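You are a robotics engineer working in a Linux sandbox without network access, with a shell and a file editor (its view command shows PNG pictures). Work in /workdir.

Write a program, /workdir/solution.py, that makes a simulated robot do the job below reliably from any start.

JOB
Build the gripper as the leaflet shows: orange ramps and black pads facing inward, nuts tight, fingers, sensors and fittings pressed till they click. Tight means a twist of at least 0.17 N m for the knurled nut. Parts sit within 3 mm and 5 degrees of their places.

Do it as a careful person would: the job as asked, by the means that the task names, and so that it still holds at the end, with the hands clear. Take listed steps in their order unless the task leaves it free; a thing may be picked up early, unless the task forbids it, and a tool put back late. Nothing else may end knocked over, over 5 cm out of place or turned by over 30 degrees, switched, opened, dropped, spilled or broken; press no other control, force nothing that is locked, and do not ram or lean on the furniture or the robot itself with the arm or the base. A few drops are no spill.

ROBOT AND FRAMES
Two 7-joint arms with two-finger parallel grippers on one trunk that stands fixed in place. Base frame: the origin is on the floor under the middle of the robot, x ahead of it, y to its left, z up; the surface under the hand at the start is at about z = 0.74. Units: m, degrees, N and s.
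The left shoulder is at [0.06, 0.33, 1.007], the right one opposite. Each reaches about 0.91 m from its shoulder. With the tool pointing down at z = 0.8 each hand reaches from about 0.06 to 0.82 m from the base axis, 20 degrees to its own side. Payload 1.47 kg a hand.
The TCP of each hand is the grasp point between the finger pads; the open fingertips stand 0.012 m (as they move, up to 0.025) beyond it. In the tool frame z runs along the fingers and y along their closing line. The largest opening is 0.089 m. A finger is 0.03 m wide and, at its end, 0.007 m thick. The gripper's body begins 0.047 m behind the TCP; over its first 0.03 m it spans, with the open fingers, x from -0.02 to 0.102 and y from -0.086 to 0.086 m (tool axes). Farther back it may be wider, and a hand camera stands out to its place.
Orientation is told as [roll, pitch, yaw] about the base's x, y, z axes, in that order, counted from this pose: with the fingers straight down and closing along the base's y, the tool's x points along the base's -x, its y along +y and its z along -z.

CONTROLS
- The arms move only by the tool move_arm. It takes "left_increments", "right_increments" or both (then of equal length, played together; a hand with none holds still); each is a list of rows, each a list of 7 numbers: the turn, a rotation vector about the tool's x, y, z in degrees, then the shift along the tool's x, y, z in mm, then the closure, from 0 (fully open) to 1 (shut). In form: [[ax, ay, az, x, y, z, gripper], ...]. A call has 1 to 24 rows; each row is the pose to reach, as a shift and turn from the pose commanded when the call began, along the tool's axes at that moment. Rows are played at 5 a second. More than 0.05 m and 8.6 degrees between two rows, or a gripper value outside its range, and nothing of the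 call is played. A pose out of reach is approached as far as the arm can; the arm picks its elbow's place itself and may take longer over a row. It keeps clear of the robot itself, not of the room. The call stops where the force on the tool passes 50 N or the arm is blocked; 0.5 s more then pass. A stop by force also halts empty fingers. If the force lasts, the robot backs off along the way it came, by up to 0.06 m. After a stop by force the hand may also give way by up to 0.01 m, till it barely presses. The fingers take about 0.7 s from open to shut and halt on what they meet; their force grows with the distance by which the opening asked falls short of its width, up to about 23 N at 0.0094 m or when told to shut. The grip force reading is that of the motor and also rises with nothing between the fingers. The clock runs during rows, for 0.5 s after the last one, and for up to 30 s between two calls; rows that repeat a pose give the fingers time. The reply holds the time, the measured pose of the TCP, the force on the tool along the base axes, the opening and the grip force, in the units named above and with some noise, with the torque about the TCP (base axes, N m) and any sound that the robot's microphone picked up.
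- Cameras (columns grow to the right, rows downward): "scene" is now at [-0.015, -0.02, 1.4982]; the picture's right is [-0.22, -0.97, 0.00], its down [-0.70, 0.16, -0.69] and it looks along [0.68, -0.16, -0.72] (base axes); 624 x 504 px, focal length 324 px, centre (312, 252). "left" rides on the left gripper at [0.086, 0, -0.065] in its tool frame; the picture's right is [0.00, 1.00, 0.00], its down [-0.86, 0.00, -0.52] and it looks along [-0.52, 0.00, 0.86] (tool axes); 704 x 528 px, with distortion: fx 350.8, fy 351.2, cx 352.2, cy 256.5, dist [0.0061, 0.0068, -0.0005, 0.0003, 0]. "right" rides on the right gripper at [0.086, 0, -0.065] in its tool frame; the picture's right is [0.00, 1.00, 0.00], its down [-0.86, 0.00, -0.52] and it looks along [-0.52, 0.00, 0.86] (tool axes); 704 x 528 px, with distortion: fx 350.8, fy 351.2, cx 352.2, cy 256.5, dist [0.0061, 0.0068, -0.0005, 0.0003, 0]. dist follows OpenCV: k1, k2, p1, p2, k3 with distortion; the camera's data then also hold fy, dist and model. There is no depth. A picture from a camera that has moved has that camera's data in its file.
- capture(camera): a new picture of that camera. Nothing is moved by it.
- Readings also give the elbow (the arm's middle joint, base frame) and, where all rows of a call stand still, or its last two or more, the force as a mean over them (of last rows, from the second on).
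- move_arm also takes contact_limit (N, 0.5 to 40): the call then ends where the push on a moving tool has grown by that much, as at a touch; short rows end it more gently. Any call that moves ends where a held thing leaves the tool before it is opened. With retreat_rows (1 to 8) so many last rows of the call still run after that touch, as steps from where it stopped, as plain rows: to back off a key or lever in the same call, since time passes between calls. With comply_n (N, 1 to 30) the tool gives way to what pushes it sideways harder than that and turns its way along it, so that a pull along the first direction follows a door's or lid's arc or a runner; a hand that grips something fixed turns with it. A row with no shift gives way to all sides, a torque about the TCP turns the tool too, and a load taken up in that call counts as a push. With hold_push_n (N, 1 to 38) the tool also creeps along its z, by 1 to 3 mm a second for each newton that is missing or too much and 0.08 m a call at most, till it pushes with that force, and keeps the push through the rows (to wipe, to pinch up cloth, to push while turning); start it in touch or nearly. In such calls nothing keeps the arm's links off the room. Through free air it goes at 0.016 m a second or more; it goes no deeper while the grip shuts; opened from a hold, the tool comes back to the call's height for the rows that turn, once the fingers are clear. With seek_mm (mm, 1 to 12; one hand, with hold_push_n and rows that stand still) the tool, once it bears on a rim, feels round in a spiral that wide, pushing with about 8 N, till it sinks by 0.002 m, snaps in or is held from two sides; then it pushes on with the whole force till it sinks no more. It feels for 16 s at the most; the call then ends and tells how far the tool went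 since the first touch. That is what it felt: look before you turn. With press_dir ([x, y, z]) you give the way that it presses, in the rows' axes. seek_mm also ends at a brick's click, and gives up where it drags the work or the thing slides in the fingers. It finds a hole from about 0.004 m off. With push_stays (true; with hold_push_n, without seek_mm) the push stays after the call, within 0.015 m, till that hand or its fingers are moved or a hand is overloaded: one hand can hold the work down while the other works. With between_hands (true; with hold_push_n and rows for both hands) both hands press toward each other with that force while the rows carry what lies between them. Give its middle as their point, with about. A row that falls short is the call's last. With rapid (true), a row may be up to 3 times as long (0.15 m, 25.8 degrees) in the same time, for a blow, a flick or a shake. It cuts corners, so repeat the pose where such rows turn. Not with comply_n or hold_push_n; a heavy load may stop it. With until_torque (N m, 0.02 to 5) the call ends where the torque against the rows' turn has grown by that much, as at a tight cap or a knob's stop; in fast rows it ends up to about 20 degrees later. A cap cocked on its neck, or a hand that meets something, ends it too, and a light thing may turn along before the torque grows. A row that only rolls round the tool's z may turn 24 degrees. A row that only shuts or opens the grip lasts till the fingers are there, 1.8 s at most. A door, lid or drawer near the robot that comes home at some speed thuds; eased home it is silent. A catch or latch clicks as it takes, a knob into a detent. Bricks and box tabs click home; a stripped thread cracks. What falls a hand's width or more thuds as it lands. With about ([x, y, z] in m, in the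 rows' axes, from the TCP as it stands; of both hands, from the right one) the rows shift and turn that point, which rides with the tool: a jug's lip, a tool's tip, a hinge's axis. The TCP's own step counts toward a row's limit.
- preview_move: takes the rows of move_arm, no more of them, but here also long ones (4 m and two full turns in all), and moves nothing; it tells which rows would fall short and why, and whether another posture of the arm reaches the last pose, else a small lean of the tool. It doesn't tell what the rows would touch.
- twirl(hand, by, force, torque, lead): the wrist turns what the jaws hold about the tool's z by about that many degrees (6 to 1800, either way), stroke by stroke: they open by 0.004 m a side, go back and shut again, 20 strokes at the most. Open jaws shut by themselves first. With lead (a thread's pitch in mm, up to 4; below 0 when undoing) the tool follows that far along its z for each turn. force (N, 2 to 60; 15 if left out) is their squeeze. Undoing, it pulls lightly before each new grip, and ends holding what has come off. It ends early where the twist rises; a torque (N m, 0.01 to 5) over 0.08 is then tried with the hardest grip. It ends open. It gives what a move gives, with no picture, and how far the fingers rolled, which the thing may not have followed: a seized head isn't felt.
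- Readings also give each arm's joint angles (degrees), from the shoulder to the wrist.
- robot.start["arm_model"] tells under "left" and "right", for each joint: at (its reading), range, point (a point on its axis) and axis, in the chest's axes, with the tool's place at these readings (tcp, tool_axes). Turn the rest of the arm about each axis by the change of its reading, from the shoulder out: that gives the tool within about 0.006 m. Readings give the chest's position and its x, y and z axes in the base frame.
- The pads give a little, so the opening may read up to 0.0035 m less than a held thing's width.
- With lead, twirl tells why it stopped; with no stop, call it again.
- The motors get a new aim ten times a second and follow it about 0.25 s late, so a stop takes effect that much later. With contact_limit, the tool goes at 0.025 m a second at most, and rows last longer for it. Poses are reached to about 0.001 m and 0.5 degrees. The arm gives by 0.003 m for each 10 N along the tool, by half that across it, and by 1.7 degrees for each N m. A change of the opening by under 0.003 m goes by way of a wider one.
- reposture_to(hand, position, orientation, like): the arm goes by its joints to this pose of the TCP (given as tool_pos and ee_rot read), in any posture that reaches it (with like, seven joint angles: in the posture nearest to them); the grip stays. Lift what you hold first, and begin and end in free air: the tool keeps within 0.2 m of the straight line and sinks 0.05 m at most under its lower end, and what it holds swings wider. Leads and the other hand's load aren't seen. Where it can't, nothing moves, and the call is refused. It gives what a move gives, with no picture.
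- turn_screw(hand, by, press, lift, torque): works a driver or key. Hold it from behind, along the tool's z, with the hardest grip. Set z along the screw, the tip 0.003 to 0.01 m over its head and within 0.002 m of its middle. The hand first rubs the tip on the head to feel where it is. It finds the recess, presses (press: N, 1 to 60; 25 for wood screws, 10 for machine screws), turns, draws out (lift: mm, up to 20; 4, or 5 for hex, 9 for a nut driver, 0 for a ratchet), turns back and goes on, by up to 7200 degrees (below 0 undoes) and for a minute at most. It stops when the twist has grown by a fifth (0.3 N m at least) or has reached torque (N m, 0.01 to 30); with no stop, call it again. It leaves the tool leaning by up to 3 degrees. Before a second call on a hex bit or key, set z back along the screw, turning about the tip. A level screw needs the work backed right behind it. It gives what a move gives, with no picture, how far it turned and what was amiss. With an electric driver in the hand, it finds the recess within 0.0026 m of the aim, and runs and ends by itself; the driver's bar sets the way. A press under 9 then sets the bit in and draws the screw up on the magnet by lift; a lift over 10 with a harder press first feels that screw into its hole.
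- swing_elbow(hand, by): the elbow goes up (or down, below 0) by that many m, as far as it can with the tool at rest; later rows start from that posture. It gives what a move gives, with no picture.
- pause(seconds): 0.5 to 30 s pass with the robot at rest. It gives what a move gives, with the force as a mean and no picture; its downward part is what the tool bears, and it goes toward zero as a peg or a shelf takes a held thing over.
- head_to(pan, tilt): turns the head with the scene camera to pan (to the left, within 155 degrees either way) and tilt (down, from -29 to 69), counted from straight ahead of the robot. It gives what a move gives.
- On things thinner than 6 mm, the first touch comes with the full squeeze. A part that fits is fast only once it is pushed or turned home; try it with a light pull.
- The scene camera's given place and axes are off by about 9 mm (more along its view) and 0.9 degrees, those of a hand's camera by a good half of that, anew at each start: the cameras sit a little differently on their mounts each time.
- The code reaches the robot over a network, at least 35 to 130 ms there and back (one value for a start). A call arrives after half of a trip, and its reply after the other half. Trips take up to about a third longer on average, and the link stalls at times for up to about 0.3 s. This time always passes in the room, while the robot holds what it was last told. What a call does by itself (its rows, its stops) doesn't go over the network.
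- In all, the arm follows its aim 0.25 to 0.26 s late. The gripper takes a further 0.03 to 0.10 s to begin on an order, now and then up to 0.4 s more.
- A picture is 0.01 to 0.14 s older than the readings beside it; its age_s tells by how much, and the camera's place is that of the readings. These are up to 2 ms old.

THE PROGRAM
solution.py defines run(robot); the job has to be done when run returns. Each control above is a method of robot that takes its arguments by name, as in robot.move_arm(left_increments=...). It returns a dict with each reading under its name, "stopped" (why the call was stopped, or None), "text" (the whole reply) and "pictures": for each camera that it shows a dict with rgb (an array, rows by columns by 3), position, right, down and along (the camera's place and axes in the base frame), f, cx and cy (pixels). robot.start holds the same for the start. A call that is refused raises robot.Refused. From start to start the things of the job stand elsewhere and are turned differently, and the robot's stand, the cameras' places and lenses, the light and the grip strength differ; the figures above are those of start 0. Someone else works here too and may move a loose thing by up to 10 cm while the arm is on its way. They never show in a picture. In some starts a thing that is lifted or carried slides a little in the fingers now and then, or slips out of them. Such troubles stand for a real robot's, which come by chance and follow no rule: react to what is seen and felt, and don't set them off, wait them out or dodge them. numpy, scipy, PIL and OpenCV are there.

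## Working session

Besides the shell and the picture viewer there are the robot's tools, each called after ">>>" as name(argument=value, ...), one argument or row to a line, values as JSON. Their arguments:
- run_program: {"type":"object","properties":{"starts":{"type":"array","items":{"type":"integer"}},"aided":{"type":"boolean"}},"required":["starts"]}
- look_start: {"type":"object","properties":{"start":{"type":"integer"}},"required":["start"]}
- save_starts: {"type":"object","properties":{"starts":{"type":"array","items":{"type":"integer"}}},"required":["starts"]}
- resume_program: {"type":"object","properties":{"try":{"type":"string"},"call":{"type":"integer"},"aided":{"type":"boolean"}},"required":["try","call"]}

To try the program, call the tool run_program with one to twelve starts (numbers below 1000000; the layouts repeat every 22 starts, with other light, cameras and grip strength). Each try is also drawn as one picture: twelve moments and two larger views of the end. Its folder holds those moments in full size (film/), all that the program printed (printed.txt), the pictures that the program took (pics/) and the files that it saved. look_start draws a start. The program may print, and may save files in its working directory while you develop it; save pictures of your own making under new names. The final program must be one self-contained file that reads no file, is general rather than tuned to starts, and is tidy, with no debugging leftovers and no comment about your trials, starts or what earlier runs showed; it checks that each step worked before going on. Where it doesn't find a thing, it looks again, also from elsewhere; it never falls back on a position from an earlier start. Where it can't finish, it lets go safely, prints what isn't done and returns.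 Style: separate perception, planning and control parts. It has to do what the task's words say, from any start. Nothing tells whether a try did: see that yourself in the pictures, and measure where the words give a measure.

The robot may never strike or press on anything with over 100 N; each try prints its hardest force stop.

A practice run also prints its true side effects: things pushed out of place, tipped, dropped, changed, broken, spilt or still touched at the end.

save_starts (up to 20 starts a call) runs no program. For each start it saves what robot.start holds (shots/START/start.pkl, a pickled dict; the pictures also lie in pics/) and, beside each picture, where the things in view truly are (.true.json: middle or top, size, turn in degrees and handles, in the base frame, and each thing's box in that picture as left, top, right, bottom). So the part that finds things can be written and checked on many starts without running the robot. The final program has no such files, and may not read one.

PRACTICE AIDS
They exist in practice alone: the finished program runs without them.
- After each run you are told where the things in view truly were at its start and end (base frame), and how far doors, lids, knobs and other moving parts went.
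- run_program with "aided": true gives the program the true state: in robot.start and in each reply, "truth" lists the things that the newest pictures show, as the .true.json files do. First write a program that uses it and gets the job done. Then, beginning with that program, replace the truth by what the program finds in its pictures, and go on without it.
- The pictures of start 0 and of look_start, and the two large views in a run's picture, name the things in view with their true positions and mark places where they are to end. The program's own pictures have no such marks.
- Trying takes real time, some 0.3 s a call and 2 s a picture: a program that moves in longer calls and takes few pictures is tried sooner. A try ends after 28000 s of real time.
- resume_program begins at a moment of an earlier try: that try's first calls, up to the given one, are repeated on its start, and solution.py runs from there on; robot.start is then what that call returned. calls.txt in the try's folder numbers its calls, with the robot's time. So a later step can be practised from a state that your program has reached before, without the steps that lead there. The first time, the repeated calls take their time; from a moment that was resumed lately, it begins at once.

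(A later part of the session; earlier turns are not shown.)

```bash
cd /workdir && cat src/h_plan.py
```

```text
# ======================================================================================================================
# Planning: grips and moves
# ======================================================================================================================

HOVER, OVER_SEAT, OVER_TABLE = 65.0, 14.0, 35.0
TOLERANCES = ((10, 4.0), (7, 2.0), (5, 0.8))  # how much wider than a part the fingers open, and the least gap round them


@dataclass(eq=False)
class Grip:
    width: float
    tool: np.ndarray  # the tool's pose in the part's frame
    cost: float


@dataclass(eq=False)
class Move:
    """One arm takes a part to its seat or, without a seat, to a better place on the table."""
    reach: Reach
    part: Part
    grip: Grip
    opening: float
    way_in: np.ndarray  # the direction from which the hand comes to the part
    way_out: np.ndarray  # the direction in which it lifts the part; None for one that stands in its seat and stays there
    cost: float
    goal: np.ndarray = None  # the part's pose in the end
    seat: Seat = None

    @property
    def grasp(self):
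        return self.part.pose @ self.grip.tool

    @property
    def hover(self):
        return shifted(self.grasp, HOVER * self.way_in)

    @property
    def release(self):
        return self.goal @ self.grip.tool

    @property
    def arrival(self):
        """The tool's pose from which the part is lowered."""
        return shifted(self.release, (self.seat.depth + OVER_SEAT if self.seat else OVER_TABLE) * Z)


def cheapest(moves):
    return min((move for move in moves if np.isfinite(move.cost)), key=lambda move: move.cost, default=None)


def fitting_grips(kind):
    """Grips from straight above that leave the fingers clear of the part's seat."""
    for rank, (pinch, tips) in enumerate((pinch, tips) for pinch in kind.pinches for tips in pinch.tips):
        yaws = range(0, 360, 15) if pinch.axis is None else (pinch.axis - 90, pinch.axis + 90)
        for yaw, offset in itertools.product(yaws, (0, -22, 22) if kind is BAR else (0,)):
            place = offset * attitude(yaw)[:, 0] + (tips + fingertip(pinch.width)) * Z
            yield Grip(pinch.width, frame(place, attitude(yaw)), rank * (2 if kind is BAR else 1) + abs(offset) / 20)


def closing_lines(part, pinch):
    """Pairs of the pinched faces' normal and a line to close along, in the base frame."""
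    axis = part.pose[:3, 2]
    if pinch.axis is not None:
        normals = [part.pose[:3, :3] @ turn(Z, pinch.axis + half) @ X for half in (0, 180)]
    elif abs(axis[2]) > 0.9:
        normals = [part.pose[:3, :3] @ turn(Z, yaw) @ X for yaw in range(0, 360, 15)]
    else:
        normals = [side * unit(np.cross(Z, axis)) for side in (-1, 1)]
    return [(normal, unit(normal * (1, 1, share))) for normal in normals if abs(normal[2]) < 0.65
            for share in ((1,) if abs(normal[2]) < 0.15 else (0.3, 0, 0.6))]


def landing(part, line):
    """How a part is best set down, with its middle over the origin: upright if it can be, else a quarter turn nearer to it."""
    rotation, axis = part.pose[:3, :3], part.pose[:3, 2]
    if axis[2] < -0.7:
        rotation = turn(line, 90) @ rotation
    elif part.kind is not BAR or axis[2] > 0.98:
        rotation = turn(lean_of(axis), -1) @ rotation
    middle = rotation @ part.kind.shape.middle
    return frame((-middle[0], -middle[1], -(part.kind.shape.points @ rotation[2]).min()), rotation)


def grips_along(part, pinch, normal, rotation, offset, floor):
    """The grips with this rotation of the tool, from the deepest that the table allows to the least that gets a hold."""
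    axis, line, along = part.pose[:3, 2], rotation[:, 1], rotation[:, 2]
    heights, sideways = np.arange(pinch.low + 0.5, pinch.high), np.arange(-pinch.breadth / 2, pinch.breadth / 2 + 0.1, 2.0)
    face = (heights[:, None, None] * axis + sideways[:, None] * np.cross(axis, normal)).reshape(-1, 3) + part.pose[:3, 3]
    faces = [face + side * pinch.width / 2 * normal for side in (-1, 1)]
    width = pinch.width * abs(normal @ line) + (pinch.high - pinch.low) * abs(axis @ line)
    hand, tip = hand_shape(round(width + 2)), fingertip(width)
    level = frame(face.mean(axis=0) + offset * rotation[:, 0] - tip * along, rotation)
    poses = level, shifted(landing(part, line), floor * Z) @ inverse(part.pose) @ level
    spare = np.where(hand.points[:, 2] > tip - 12, 1.2, 7.0)
    deepest = min([12.0] + [(carry(pose, hand.points)[:, 2] - floor - spare).min() / max(-pose[2, 2], 0.1) for pose in poses])
    awkward = sum(angle_between(pose[:3, 2], -Z) for pose in poses) / 40 + abs(offset) / max(8, pinch.breadth / 4)
    for depth in np.arange(deepest, -11, -4.0):
        into = inverse(shifted(level, depth * along))
        covered = min(np.sum((np.abs(points[:, 0]) < 13.5) & (points[:, 2] < tip)) for points in (carry(into, f) for f in faces))
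        if covered < (24 if pinch.breadth else 6):
            return
        if hand.distance(carry(into @ part.pose, part.kind.shape.wires)).min() > 0.2:
            yield Grip(width, inverse(into @ part.pose), awkward + 2 * max(0.0, 1 - covered / (90 if pinch.breadth else 13)))


def carrying_grips(part, floor):
    """Grips, leaning as need be, by which a part can be taken up as it lies and set down on the table; the plainest first."""
    pitches, offsets = (range(-15, 16, 15), (22, 45, 65)) if part.kind is BAR else (range(-60, 61, 10), (6, 11, 15, 18))
    options = [(abs(pitch) / 20 + rank, pinch, normal, line, pitch, side * offset)
               for pinch in part.kind.pinches for normal, line in closing_lines(part, pinch) for pitch in pitches
               for rank, offset in enumerate((0, *offsets)) for side in ((-1, 1) if offset else (1,))
               if offset < 13 + pinch.breadth / 2]
    for _, pinch, normal, line, pitch, offset in sorted(options, key=lambda option: option[0]):
        along = turn(line, pitch) @ unit(line * line[2] - Z)
        yield from grips_along(part, pinch, normal, np.c_[np.cross(line, along), line, along], offset, floor)


class Planner:
    """Chooses the next move toward filling a seat."""

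    def __init__(self, bench, reaches, failures=()):
        self.bench, self.reaches, self.failures = bench, reaches, list(failures)

    def avoid(self, reach, pose, strikes=1):
        """Notes a tool pose at which something went wrong. Two strikes rule it out."""
        self.failures += [(reach, pose)] * strikes

    def strain(self, reach, pose):
        gaps = [gap_between(pose, failed) for other, failed in self.failures if other is reach]
        strikes = sum(distance < 8 and angle < 25 for distance, angle in gaps)
        return reach.strain(pose) + 4 * strikes if strikes < 2 else np.inf

    def before(self, seat):
        """A planner for the time when this seat is the next."""
        filled = SEATS.index(seat)
        loose = [part for part in self.bench.loose if any(part.kind is other.kind for other in SEATS[filled:])]
        return Planner(replace(self.bench, filled=filled, loose=loose), self.reaches, self.failures)

    def next_move(self, seat):
        parts = [part for part in self.bench.loose if part.kind is seat.kind]
        return (next(filter(None, (self.finishing(part, seat) for part in parts)), None) or self.rescue(seat)
                or self.fetching(parts, seat) or self.clearing(parts))

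    def finishing(self, part, seat):
        """The best move that takes hold of a part that already stands in the seat; None for any other part."""
        space, place = Space.on(self.bench, part), self.bench.body @ seat.pose
        if np.linalg.norm(part.pose[:2, 3] - place[:2, 3]) > 4:
            return None
        moves = [Move(reach, part, grip, grip.width + 8, Z, None, grip.cost, place, seat)
                 for reach in self.reaches for grip in fitting_grips(part.kind)]
        return cheapest(replace(move, cost=move.cost + self.arrival_cost(space, move, 0.5)) for move in moves)

    def rescue(self, seat):
        """A move that takes a part away from beside the body before the growing assembly shuts it in; None if none is due."""
        for part in self.bench.loose:
            last = [other for other in SEATS if other.kind is part.kind][-1]
            if last is not seat and BODY.distance(carry(inverse(self.bench.body), part.middle)) < 60:
                later = self.before(last).difficulty(part)
                if later > 8 and self.difficulty(part) < later + 1:
                    move = next(filter(None, (self.staging(part, last, tolerance) for tolerance in TOLERANCES)), None)
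                    if move:
                        return move
        return None

    def difficulty(self, part):
        """What it costs to take the part up at all."""
        for rank, tolerance in enumerate(TOLERANCES):
            for pickup in self.carrying_pickups(part, tolerance, 12)[:1]:
                return 6 * rank + pickup.cost
        return np.inf

    def fetching(self, parts, seat):
        """The roomiest move that brings one of these parts to the seat, or else to a better place for that."""
        for tolerance in TOLERANCES:
            move = (cheapest(filter(None, (self.fitting(part, seat, tolerance) for part in parts)))
                    or next(filter(None, (self.staging(part, seat, tolerance) for part in parts)), None))
            if move:
                return move
        return None

    def clearing(self, parts):
        """A move that takes away a neighbour of one of these parts."""
        neighbours = [other for other in self.bench.loose if other not in parts and
                      any(other.kind.shape.distance(carry(inverse(other.pose), part.middle)) < 50 for part in parts)]
        return next(filter(None, (self.staging(other, None, tolerance) for tolerance in TOLERANCES for other in neighbours)), None)

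    def pickups(self, space, part, grip, tolerance):
        """The moves, as yet without a goal, by which an arm can take the part by this grip."""
        (play, margin), grasp, shape = tolerance, part.pose @ grip.tool, part.kind.shape
        reaches = [reach for reach in self.reaches if space.admits(reach, grasp)]
        wide, tight = hand_shape(round(grip.width + play)), hand_shape(round(grip.width))
        if not reaches or space.headroom(wide, grasp) < 0.5:
            return []
        gap = min(space.gap(hand, grasp, 10) for hand in (wide, tight))
        if gap < margin:
            return []
        touching, wires, stretches = space.gap(shape, part.pose), carry(part.pose, shape.wires), np.linspace(5, HOVER, 9)
        away = unit((part.middle - space.points[np.linalg.norm(space.points - part.middle, axis=1).argmin()]) * (1, 1, 0))

        def hand_passes(way):
            return all(space.gap(wide, shifted(grasp, far * way), margin) >= margin for far in stretches)

        def spares_part(way):
            return all(wide.distance(carry(inverse(shifted(grasp, far * way)), wires)).min() > 1 for far in stretches)

        def part_passes(way):
            return all(space.gap(shape, shifted(part.pose, far * way)) >= min(margin, touching - 0.5 + far / 12) for far in stretches)

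        ways = unit([Z, -grasp[:3, 2], Z + 0.2 * away, Z + 0.6 * away, 0.3 * Z + away])
        way_in = next((way for way in ways[:4] if spares_part(way) and hand_passes(way)), None)
        way_out = None if way_in is None else next((way for way in ways if part_passes(way) and hand_passes(way)), None)
        if way_out is None:
            return []
        moves = [Move(reach, part, grip, grip.width + play, way_in, way_out, grip.cost + (10 - gap) / 3 + self.strain(reach, grasp))
                 for reach in reaches if all(reach.allows(shifted(grasp, HOVER * way)) for way in (way_in, way_out))]
        return [move for move in moves if np.isfinite(move.cost)]

    def carrying_pickups(self, part, tolerance, count):
        """So many of the plainest ways to take the part up as it lies, the cheapest first."""
        space = Space.on(self.bench, part)
        pickups = (move for grip in carrying_grips(part, space.floor) for move in self.pickups(space, part, grip, tolerance))
        return sorted(itertools.islice(pickups, count), key=lambda move: move.cost)

    def arrival_cost(self, space, move, margin):
        """What it costs to set the part at the move's goal and let go; infinite if that can't be done."""
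        pose, hand = move.release, hand_shape(round(move.opening))
        if not (space.admits(move.reach, pose) and move.reach.allows(move.arrival)):
            return np.inf
        gap = min(space.gap(hand, shifted(pose, height * Z), 8) for height in (0, 12, 25, 40))
        twirling = move.seat is not None and move.seat.fixing == "screw"
        return np.inf if gap < margin else (8 - gap) / 4 + self.strain(move.reach, pose) * (4 if twirling else 1)

    def fitting(self, part, seat, tolerance):
        """The best move that takes the part straight to the seat; None if there is none."""
        if part.pose[2, 2] < 0.98:
            return None
        space, place, symmetry = Space.on(self.bench, part), self.bench.body @ seat.pose, part.kind.symmetry
        goals = [place @ frame(rotation=turn(Z, yaw)) for yaw in range(0, 360, 360 // symmetry if symmetry else 15)]
        pickups = [move for grip in fitting_grips(part.kind) for move in self.pickups(space, part, grip, tolerance)]
        if not symmetry:
            pickups = [move for reach in self.reaches
                       for move in sorted((move for move in pickups if move.reach is reach), key=lambda move: move.cost)[:1]]
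        moves = [replace(pickup, goal=goal, seat=seat) for pickup in pickups for goal in goals]
        for move in moves:
            move.cost += self.arrival_cost(space, move, 0.5) + np.linalg.norm(part.middle - place[:3, 3]) / 200
        return cheapest(moves)

    def free_spots(self, space, part):
        """Roomy places on the table, the handiest first."""
        ground = self.bench.ground
        free = (ground.bare & (ground.inset > 15)).astype(np.uint8)
        columns, rows = np.clip(np.rint(ground.cells(space.points)), 0, np.array(free.shape[::-1]) - 1).astype(int).T
        free[rows, columns] = 0
        room, spots = cv2.distanceTransform(free, cv2.DIST_L2, 3)[::4, ::4] * CELL, ground.grid[::4, ::4]
        farther = np.max([np.linalg.norm(spots - reach.shoulder, axis=-1) for reach in self.reaches], axis=0)
        cost = 3 * np.maximum(60 - room, 0) + 0.5 * np.maximum(farther - 620, 0) + 0.1 * np.linalg.norm(spots - part.middle, axis=-1)
        chosen = []
        for spot in spots[room > 24][cost[room > 24].argsort()]:
            if len(chosen) < 40 and all(np.linalg.norm(spot - other) > 25 for other in chosen):
                chosen.append(spot)
        return chosen

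    def staging(self, part, seat, tolerance):
        """A move to a free place on the table from which the part can go on to the seat; None if there is none."""
        return next(filter(None, (self.to_table(pickup, seat) for pickup in self.carrying_pickups(part, tolerance, 60)[:12:2])), None)

    def to_table(self, pickup, seat):
        """The same pickup, with a free place on the table as its goal; None if there is none."""
        part, space = pickup.part, Space.on(self.bench, pickup.part)
        for spot in self.free_spots(space, part):
            goals = [frame(spot, turn(Z, yaw)) @ landing(part, pickup.grasp[:3, 1]) for yaw in range(0, 360, 20)]
            moves = [replace(pickup, goal=goal, seat=None) for goal in goals if self.has_room(space, part.kind.shape, goal)]
            moves = sorted(((self.arrival_cost(space, move, 5), move) for move in moves), key=lambda entry: entry[0])
            moves = [(cost + self.onward_cost(move, seat), move) for cost, move in moves[:8 if part.kind.symmetry else 1] if cost < np.inf]
            cost, move = min(moves, key=lambda entry: entry[0], default=(np.inf, None))
            if cost < np.inf:
                return move
        return None

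    def has_room(self, space, shape, pose):
        ground, points = self.bench.ground, carry(pose, shape.wires)
        return (ground.holds(points, 20) & sample(ground.bare, ground.cells(points))).all() and space.gap(shape, pose) >= 12

    def onward_cost(self, move, seat):
        """What it costs to fit the part from where this move leaves it."""
        if seat is None or move.goal[2, 2] < 0.5:
            return 0.0
        staged = Part(move.part.kind, settled(move.part.kind, move.goal, self.bench.ground.z))
        bench = replace(self.bench, loose=[staged if part is move.part else part for part in self.bench.loose])
        fitting = Planner(bench, self.reaches, self.failures).before(seat).fitting(staged, seat, TOLERANCES[0])
        return fitting.cost if fitting else np.inf
```

```bash
cd /workdir && cat src/f_parts.py
```

```text
# ======================================================================================================================
# Perception: the loose parts
# ======================================================================================================================

UNKNOWN, TABLE, GREY, DARK, RED, ORANGE, YELLOW, GREEN, BLUE = range(9)
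HUES = {RED: (-18, 30), ORANGE: (-48, -18), YELLOW: (-105, -48), GREEN: (-180, -105), BLUE: (90, 165)}
REACH_PX = 48
NEUTRAL_TINT = np.array([0.13, 0.08])

# How well each pixel label speaks for a surface of a model. The flanks of steel mirror the table.
REWARDS = {colour: np.array([0] + [rewards.get(label, -0.8) for label in range(1, 9)], np.float32) for colour, rewards in {
    "steel": {GREY: 1, TABLE: 0, DARK: -0.3}, "white": {GREY: 1, DARK: -0.5}, "black": {DARK: 2, GREY: -0.2},
    "red": {RED: 1, ORANGE: 0.5, DARK: 0}, "orange": {ORANGE: 3, RED: 2, YELLOW: 0.5, GREY: -0.2, TABLE: -0.5},
    "yellow": {YELLOW: 1, DARK: 0}, "brass": {YELLOW: 1, DARK: 0, GREY: 0}, "green": {GREEN: 1, YELLOW: 0, DARK: 0},
    "blue": {BLUE: 1, DARK: 0}}.items()}
MAIN_LABEL = {PISTON: YELLOW, BUSH: YELLOW, JAW: GREY, NUT: GREY, FINGER: GREY, BAR: BLUE, BLUE_FITTING: BLUE,
              RED_FITTING: RED, SENSOR: GREEN}


@dataclass(eq=False)
class Part:
    kind: Kind
    pose: np.ndarray

    @property
    def middle(self):
        return carry(self.pose, self.kind.shape.middle)

    @property
    def thing(self):
        return self.kind.shape, self.pose


CELL = 2.5


def table_grid(body, cell=CELL):
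    """Points of the table top round the body, in rows of equal x."""
    xs, ys = body[0, 3] + np.arange(-330, 330, cell), body[1, 3] + np.arange(-460, 460, cell)
    return np.stack([*np.meshgrid(xs, ys, indexing="ij"), np.full((len(xs), len(ys)), body[2, 3])], axis=-1)


def log_colours(tones):
    """The tint (red and blue against green) and the brightness, both as logarithms."""
    logs = np.log(tones + 6)
    return logs[..., [0, 2]] - logs[..., 1:2], logs.max(axis=-1)


def table_colour(views, body):
    """The commonest tint of the table round the body in one camera's pictures, and its brightness."""
    points = table_grid(body, 6.0).reshape(-1, 3)
    points = points[(np.abs(points - body[:3, 3]) < (190, 250, 1)).all(axis=1)]
    tints, brightness = log_colours(np.vstack([sample(view.tones, view.project(points[view.sees(points)])) for view in views]))
    tint = np.median(tints, axis=0)
    for width in (0.1, 0.05, 0.03):
        alike = np.linalg.norm(tints - tint, axis=1) < width
        tint = np.median(tints[alike], axis=0)
    return tint, np.median(brightness[alike])


def label_pixels(view):
    tint, brightness = log_colours(view.tones)
    tint, brightness = tint - view.mount.table_tint, brightness - view.mount.table_brightness
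    strength, hue = np.linalg.norm(tint, axis=-1), np.degrees(np.arctan2(tint[..., 1], tint[..., 0]))
    labels = np.where(tint @ NEUTRAL_TINT > 0.4 * NEUTRAL_TINT @ NEUTRAL_TINT, GREY, TABLE).astype(np.uint8)
    labels[brightness < np.where(labels == GREY, -1.15, -1.3)] = DARK
    for label, (low, high) in HUES.items():
        labels[(hue >= low) & (hue < high) & (strength > (0.3 if label in (RED, ORANGE) else 0.22))] = label
    labels[~view.open_sight] = UNKNOWN
    return labels


def nearest_views(views, point, count=7):
    return sorted((view for view in views if view.sees(point[None])[0]), key=lambda view: np.linalg.norm(view.eye - point))[:count]


class Evidence:
    """The labelled pixels of some pictures, less those that known things explain."""

    def __init__(self, views, known=()):
        self.labels, self.known = {view: label_pixels(view) for view in views}, []
        for thing in known:
            self.explain(*thing)

    def explain(self, shape, pose):
        self.known.append((shape, pose))
        for view, labels in self.labels.items():
            relative = inverse(view.pose) @ pose
            for colour in {solid.colour for solid in shape.solids}:
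                area = np.zeros_like(labels)
                for solid in shape.solids:
                    if solid.colour == colour and carry(relative, solid.points)[:, 2].min() > 5:
                        view.paint(area, solid.points, relative, 1)
                expected = REWARDS[colour] > 0
                expected[[TABLE, GREY, DARK]] = True
                labels[(area > 0) & expected[labels]] = UNKNOWN
                expected[TABLE] = False
                labels[(cv2.dilate(area, np.ones((5, 5), np.uint8)) > 0) & expected[labels]] = UNKNOWN

    def confine(self, ground):
        """Drops the grey of whatever lies beyond the table's free top: floor, leaflets, other furniture."""
        for view, labels in self.labels.items():
            pixels = np.mgrid[1.5:view.size[1]:4, 1.5:view.size[0]:4][::-1].reshape(2, -1).T
            beyond = ~ground.holds(view.on_level(pixels, ground.z), 2).reshape(-(-view.size[1] // 4), -1)
            beyond = cv2.resize(beyond.astype(np.uint8), tuple(view.size), interpolation=cv2.INTER_NEAREST) > 0
            labels[beyond & (labels <= DARK)] = UNKNOWN

    def votes(self, points):
        """For each point, how many pictures show each label there."""
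        flat = points.reshape(-1, 3)
        counts = np.zeros((len(flat), 9), np.float32)
        for view, labels in self.labels.items():
            seen = np.flatnonzero(view.sees(flat))
            counts[seen, sample(labels, view.project(flat[seen]))] += 1
        return counts.reshape(*points.shape[:-1], 9)

    def best_views(self, point):
        """The nearest pictures in which nothing known hides this point."""
        return nearest_views([view for view, labels in self.labels.items() if sample(labels, view.project(point))[0] != UNKNOWN], point)

    def match(self, kind, pose, views, shifts=np.zeros((1, 3))):
        """For each shift of the part: its silhouettes' reward in mm², and how well they fit (1 at best)."""
        reward, spill, area = np.zeros((3, len(shifts)))
        middle = carry(pose, kind.shape.middle)
        colours = sorted({solid.colour for solid in kind.shape.solids} | {"white"})
        rewards = np.concatenate([REWARDS[colour] for colour in colours])
        for view in views:
            relative = inverse(view.pose) @ pose
            local = carry(relative, kind.shape.points)
            if local[:, 2].min() < 20:
                continue
            pixels, scale = view.pixels(local), carry(relative, kind.shape.middle)[2] / view.focal[0]
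            corner, rim = np.floor(pixels.min(axis=0)).astype(int) - 12, 2 * int(min(3 / scale, 8) + 1.5) + 1
            canvas = np.zeros(np.ceil(pixels.max(axis=0) - corner + 12).astype(int)[::-1], np.uint8)
            for solid in kind.shape.far_to_near(inverse(relative)[:3, 3]):
                view.paint(canvas, solid.points, relative, 2 + colours.index(solid.colour), corner)
                if solid.colour == "steel":
                    heights = solid.points @ pose[2, :3]
                    view.paint(canvas, solid.points[heights > heights.max() - 1.9], relative, 2 + colours.index("white"), corner)
            inner, outer = (cv2.dilate(canvas, np.ones((size, size), np.uint8)) > 0 for size in (3, rim))
            canvas[outer & ~inner] = 1
            stride = 1 + int(np.sqrt(canvas.size / 2500))
            rows, columns = np.nonzero(canvas[::stride, ::stride])
            left, top = corner - REACH_PX
            patch = cv2.warpAffine(self.labels[view], np.array([[1.0, 0, -left], [0, 1, -top]]),
                                   tuple(np.array(canvas.shape[::-1]) + 2 * REACH_PX), flags=cv2.INTER_NEAREST)
            moves = np.clip(np.rint(view.project(middle + shifts) - view.project(middle)).astype(int) + REACH_PX, 0, 2 * REACH_PX)
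            labels = patch.ravel()[(moves @ (1, patch.shape[1]))[:, None] + stride * (rows * patch.shape[1] + columns)]
            cases = labels + 9 * canvas[rows * stride, columns * stride] + 64 * np.arange(len(shifts))[:, None]
            areas = np.bincount(cases.ravel(), minlength=64 * len(shifts)).reshape(-1, 64) * (scale * stride) ** 2
            inside = areas[:, 18:18 + len(rewards)]
            reward += inside @ rewards
            area += inside @ ((rewards != 0) + 0.25 * (rewards == 0) * (np.arange(len(rewards)) % 9 != UNKNOWN))
            spill += areas[:, 9 + MAIN_LABEL[kind]]
        return reward - 0.5 * spill, (reward - 1.5 * spill) / np.maximum(area, 100)

    def shows_ramp(self, pose, views):
        """Whether the orange ramp is seen where a jaw at this pose has it; None if that place is out of sight."""
        *others, ramp = JAW.shape.solids
        points = (ramp.points + ramp.points.mean(axis=0)) / 2
        labels = [np.zeros(0, int)]
        for view in views:
            eye = carry(inverse(pose), view.eye)
            shown = carry(pose, points[np.all([np.isinf(solid.entry(points, eye - points, -0.3)) for solid in others], axis=0)])
            labels.append(sample(self.labels[view], view.project(shown[view.sees(shown)])))
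        labels = np.concatenate(labels)
        labels = labels[labels != UNKNOWN]
        return np.isin(labels, (ORANGE, RED)).mean() > 0.35 if len(labels) >= 4 else None


class Ground:
    """A map of the table round the body: where its top is, and the leaflets that lean at the back."""

    def __init__(self, evidence, body):
        self.grid, self.z = table_grid(body), body[2, 3]
        votes = evidence.votes(self.grid)
        green = (votes[..., TABLE] > 0.3 * votes[..., 1:].sum(axis=-1)).astype(np.uint8)
        green = cv2.morphologyEx(green, cv2.MORPH_OPEN, np.ones((3, 3), np.uint8))
        _, regions, stats, _ = cv2.connectedComponentsWithStats(green, connectivity=4)
        green = (regions == 1 + stats[1:, cv2.CC_STAT_AREA].argmax()).astype(np.uint8)
        top = cv2.fillConvexPoly(np.zeros_like(green), cv2.convexHull(cv2.findNonZero(green)), 1)
        self.bare, columns = green > 0, top.mean(axis=0) > 0.3
        behind = (self.grid[..., 0] > body[0, 3] + 100) & columns & (green == 0)
        behind = cv2.morphologyEx(behind.astype(np.uint8), cv2.MORPH_OPEN, np.ones((21, 21), np.uint8))
        count, regions, stats, _ = cv2.connectedComponentsWithStats(behind, connectivity=4)
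        self.leaflets = []
        for number in range(1, count):
            region = regions == number
            front = int(np.percentile(region.argmax(axis=0)[region.any(axis=0)], 30))
            foot = self.grid[min(front + 6, len(top) - 1), region[min(front + 6, len(top) - 1)]]
            if len(foot) and stats[number, cv2.CC_STAT_TOP] + stats[number, cv2.CC_STAT_HEIGHT] == len(top):
                self.leaflets.append(leaflet_shape(self.grid[front, 0, 0] - CELL, foot[:, 1].min(), foot[:, 1].max(), self.z))
                top[front:] &= ~region[front:]
        self.inset = cv2.distanceTransform(np.pad(top, 1), cv2.DIST_L2, 3)[1:-1, 1:-1] * CELL

    def cells(self, points):
        """The column and row of the map at each point."""
        return (points - self.grid[0, 0])[..., 1::-1] / CELL

    def holds(self, points, margin=0.0):
        """Which points lie over the table's top, at least so far from its edge."""
        return sample(self.inset, self.cells(points)) > max(margin, CELL)

    def clutter(self, evidence, things):
        """Points of whatever else stands on the table: places through which no picture shows its top."""
        points, found = self.grid[self.holds(self.grid, 14)], [np.zeros((0, 3))]
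        for height in (4, 9, 14, 20, 28, 36, 44, 52, 60):
            votes = evidence.votes(points + height * Z)
            solid = votes[:, TABLE + 1:].sum(axis=1)
            points = points[(solid >= 2) & (votes[:, TABLE] < 0.15 * solid)]
            found.append(points + height * Z)
        found = np.vstack(found)
        return found[np.min([shape.distance(carry(inverse(pose), found)) for shape, pose in things], axis=0) > 3]


def refined(kind, pose, views, blockers=(), loose=False):
    """The pose fitted to the pictures' edges: along the table, or, if loose, in all six ways."""
    middle = carry(pose, kind.shape.middle)
    about, rest = frame(middle), frame(-middle) @ pose
    spread = (4, 4, 4, 8, 8, 8) if loose else (3, 3, 0.01, 0.01, 0.01, 10)
    step = fit_edges(kind.shape, views, lambda x, view: inverse(view.pose) @ nudged(about, x) @ rest, spread, blockers)[0]
    return nudged(about, step) @ rest


SURE, LIKELY, CLOSE_UP = 0.7, 0.55, 0.6


def likeness(evidence, kind, pose, views):
    """How well the pictures show this part, by colours and edges; about 1 at best."""
    score = (min(evidence.match(kind, pose, views)[1][0], 1.0) + edge_support(kind.shape, pose, views, evidence.known)) / 2
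    return score + ({True: 0.05, None: -0.05, False: -0.2}[evidence.shows_ramp(pose, views)] if kind is JAW else 0)


def guesses(kind, spot, upright):
    """Rough poses of a part whose middle is over a spot of the table."""
    if kind is BAR:
        rests = [frame(lift * Z, turn(Y, tilt)) @ kind.rests[0] for lift, tilt in ((0, 0), (14, 0), (9, 30), (9, -30))]
        return [frame(spot, turn(Z, yaw)) @ rest for rest in rests for yaw in range(0, 180, 5)] if upright else []
    rests = kind.rests[:1] if upright else kind.rests[1:]
    return [frame(spot, turn(Z, yaw)) @ rest for rest in rests
            for yaw in (range(0, 360, 15) if abs(rest[2, 2]) < 0.9 else range(0, 360 // kind.symmetry, 15) if kind.symmetry else (0,))]


def identify(evidence, spot, kinds, upright, leeway=8.0):
    """The part that best explains the pictures near a spot of the table, with how well it does."""
    views = evidence.best_views(spot + 8 * Z)
    steps = np.linspace(-leeway, leeway, 9)
    shifts = np.array([(x, y, 0) for x in steps for y in steps])
    found = []
    for kind in kinds if views else ():
        ranked = []
        for pose in guesses(kind, spot, upright):
            rewards = evidence.match(kind, pose, views[:4], shifts)[0]
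            ranked.append((rewards.max(), shifted(pose, shifts[rewards.argmax()])))
        for reward, pose in sorted(ranked, key=lambda entry: -entry[0])[:3]:
            if reward > 0:
                for _ in range(3 if kind is BAR else 1):
                    pose = refined(kind, pose, views, evidence.known, loose=kind is BAR)
                if kind is BAR and carry(pose, kind.shape.points)[:, 2].max() < spot[2] + 8.5:
                    pose = settled(kind, pose, spot[2])
                found.append((likeness(evidence, kind, pose, views) - (0 if upright else 0.05), Part(kind, pose)))
    return max(found, key=lambda entry: entry[0], default=(0.0, None))


def colour_spots(evidence, points):
    """Places in a piece of the table's grid where the pictures agree on a part's colour, with the kinds that may be there."""
    spots = []
    for height in (4, 9, 15):
        votes = evidence.votes(points + height * Z)
        seen = votes[..., 1:].sum(axis=-1)
        for label, share in [(label, 0.75) for label in set(MAIN_LABEL.values())] + [(GREY, 0.5)]:
            agreed = (votes[..., label] >= 2) & (votes[..., label] > share * seen)
            _, _, stats, centres = cv2.connectedComponentsWithStats(agreed.astype(np.uint8))
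            for area, (column, row) in zip(stats[1:, cv2.CC_STAT_AREA] * CELL ** 2, centres[1:]):
                kinds = [kind for kind in KINDS if MAIN_LABEL[kind] == label and
                         (2500 < area < 9000 if kind is BAR else 50 < area < 2500)]
                if kinds:
                    spots.append((kinds != [BAR], -share, -area, points[0, 0] + CELL * np.array([row, column, 0]), kinds))
    distinct = []
    for *_, spot, kinds in sorted(spots, key=lambda entry: entry[:3]):
        if not any(np.linalg.norm(spot - other) < 7 and kinds == same for other, same in distinct):
            distinct.append((spot, kinds))
    return distinct


def find_parts(evidence, ground, wanted):
    """The loose parts that the pictures show on the table; `wanted` lists a kind for each part that is sought."""
    wanted, found, doubtful = list(wanted), [], []

    def taken(point):
        return any(part.kind.shape.distance(carry(inverse(part.pose), point)) < 3 for part in found)

    def accept(part):
        found.append(part)
        wanted.remove(part.kind)
        evidence.explain(*part.thing)

    for upright in (True, True, False):  # a part that hid another is out of the way the second time
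        for spot, kinds in colour_spots(evidence, ground.grid) if wanted else ():
            if set(kinds) & set(wanted) and ground.holds(spot) and not taken(spot + 9 * Z):
                score, part = identify(evidence, spot, [kind for kind in kinds if kind in wanted], upright)
                if score > SURE:
                    accept(part)
                elif score > LIKELY:
                    doubtful.append((score, part))
    for _, part in sorted(doubtful, key=lambda entry: -entry[0]):
        if part.kind in wanted and not taken(part.middle):
            accept(part)
    return found


@dataclass(eq=False)
class Bench:
    """What is known of the workplace. `filled` counts the seats that have their part."""
    body: np.ndarray
    ground: Ground = None
    clutter: np.ndarray = field(default_factory=lambda: np.zeros((0, 3)))
    loose: list = field(default_factory=list)
    filled: int = 0

    @property
    def assembly(self):
        return [(BODY, self.body)] + [(seat.kind.shape, self.body @ seat.pose) for seat in SEATS[:self.filled]]

    def things(self, without=None):
        return self.assembly + [part.thing for part in self.loose if part is not without]

    def fill(self):
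        """Counts the next seat as filled if a part is known to sit in its place. Returns whether one is."""
        seat = SEATS[self.filled]
        for part in self.loose:
            distance, angle = gap_between(part.pose, self.body @ seat.pose)
            if part.kind is seat.kind and distance < 1.9 and angle < 4.5:
                self.loose.remove(part)
                self.filled += 1
                return True
        return False

    def map(self, views):
        """Finds the table, the loose parts and the clutter anew. A part may already stand in the next seat."""
        for mount in {view.mount for view in views}:
            mount.table_tint, mount.table_brightness = table_colour([view for view in views if view.mount is mount], self.body)
        seat, evidence = SEATS[self.filled], Evidence(views, self.assembly)
        pose = pose_in_seat(nearest_views(views, carry(self.body @ seat.pose, seat.kind.shape.middle)), seat, self)
        begun = [] if pose is None else [Part(seat.kind, pose)]
        for part in begun:
            evidence.explain(*part.thing)
        self.ground = Ground(evidence, self.body)
        evidence.confine(self.ground)
        self.loose = begun + find_parts(evidence, self.ground, [other.kind for other in SEATS[self.filled + len(begun):]])
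        self.clutter = self.ground.clutter(evidence, evidence.known)


def locate(view, part, bench):
    """The pose at which a close view shows a loose part, near where it was last; None if it isn't there."""
    evidence, kind = Evidence([view], bench.things(without=part)), part.kind
    relative = inverse(view.pose) @ part.pose
    if len(outline(view, kind.shape, relative, evidence.known).pixels) < 0.4 * len(kind.shape.edges(inverse(relative)[:3, 3])):
        return part.pose

    def rated(guess):
        pose = refined(kind, guess, [view], evidence.known)
        return max(likeness(evidence, kind, pose, [view]), edge_support(kind.shape, pose, [view], evidence.known) - 0.05), pose

    score, pose = rated(part.pose)
    if score <= CLOSE_UP:
        steps = np.linspace(-12, 12, 13)
        shifts = np.array([(x, y, 0) for x in steps for y in steps])
        turned = [frame(part.middle, turn(Z, yaw)) @ frame(-part.middle) @ part.pose for yaw in (0, -4, 4, -10, 10)]
        score, pose = max((rated(shifted(guess, shifts[evidence.match(kind, guess, [view], shifts)[0].argmax()])) for guess in turned),
                          key=lambda entry: entry[0])
    return pose if score > CLOSE_UP else None


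def pose_in_seat(views, seat, bench):
    """The pose of a part that stands in this seat or on its rim; None if the pictures show none. Height takes two pictures."""
    place, known, stereo = bench.body @ seat.pose, bench.assembly, len(views) > 1
    poses = [refined(seat.kind, shifted(place, height * Z), views, known, loose=stereo)
             for height in (np.arange(0, min(seat.depth, 21) + 1, 2.5) if stereo else (0,))] if views else []
    support, pose = max(((edge_support(seat.kind.shape, pose, views, known), pose) for pose in poses),
                        key=lambda entry: entry[0], default=(0.0, None))
    return pose if support > 0.55 and np.linalg.norm(pose[:2, 3] - place[:2, 3]) < 4 else None


class Imprint:
    """How a part lay in the fingers when they had just closed, and the edges it showed then. They tell later if it has slid."""
    SLIDES = np.arange(-7, 10.1, 0.25)

    def __init__(self, view, kind, expected, blockers):
        camera, aside = inverse(view.mount.seat), unit(np.cross(view.tool[:3, 1], Z)) @ view.tool[:3, :3]
        step, _, support = fit_edges(kind.shape, [view], lambda x, _: camera @ shifted(expected, x[0] * aside), (1.5,), blockers)
        self.held = shifted(expected, step[0] * aside) if support > 0.5 else expected
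        line = outline(view, kind.shape, camera @ self.held, blockers)
        offsets, strength = find_edges(view, line, 1.5)
        self.points, self.normals, self.offsets = carry(camera @ self.held, line.points), line.normals, offsets
        self.along = camera[:3, 2]
        motion = unit(view.pixels(self.points + self.along) - line.pixels)
        self.weights = trust(strength) * (motion * line.normals).sum(axis=1) ** 2

    def agreement(self, view, slide):
        pixels = view.pixels(self.points + slide * self.along) + self.offsets[:, None] * self.normals
        offsets, strength = find_edges(view, Outline(self.points, pixels, self.normals, np.zeros(len(pixels))), 1.5)
        return self.weights @ (trust(strength) * np.exp(-(offsets / 1.2) ** 2)) / max(self.weights.sum(), 3)

    def slide(self, view):
        """How far the part has plainly slid out along the fingers; None if the picture leaves that open."""
        scores = np.array([self.agreement(view, slide) for slide in self.SLIDES])
        unmoved = scores[np.abs(self.SLIDES) < 0.6].max()
        if scores.max() > max(0.55, unmoved + 0.25):
            return float(self.SLIDES[scores.argmax()])
        return 0.0 if unmoved > 0.4 else None
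```

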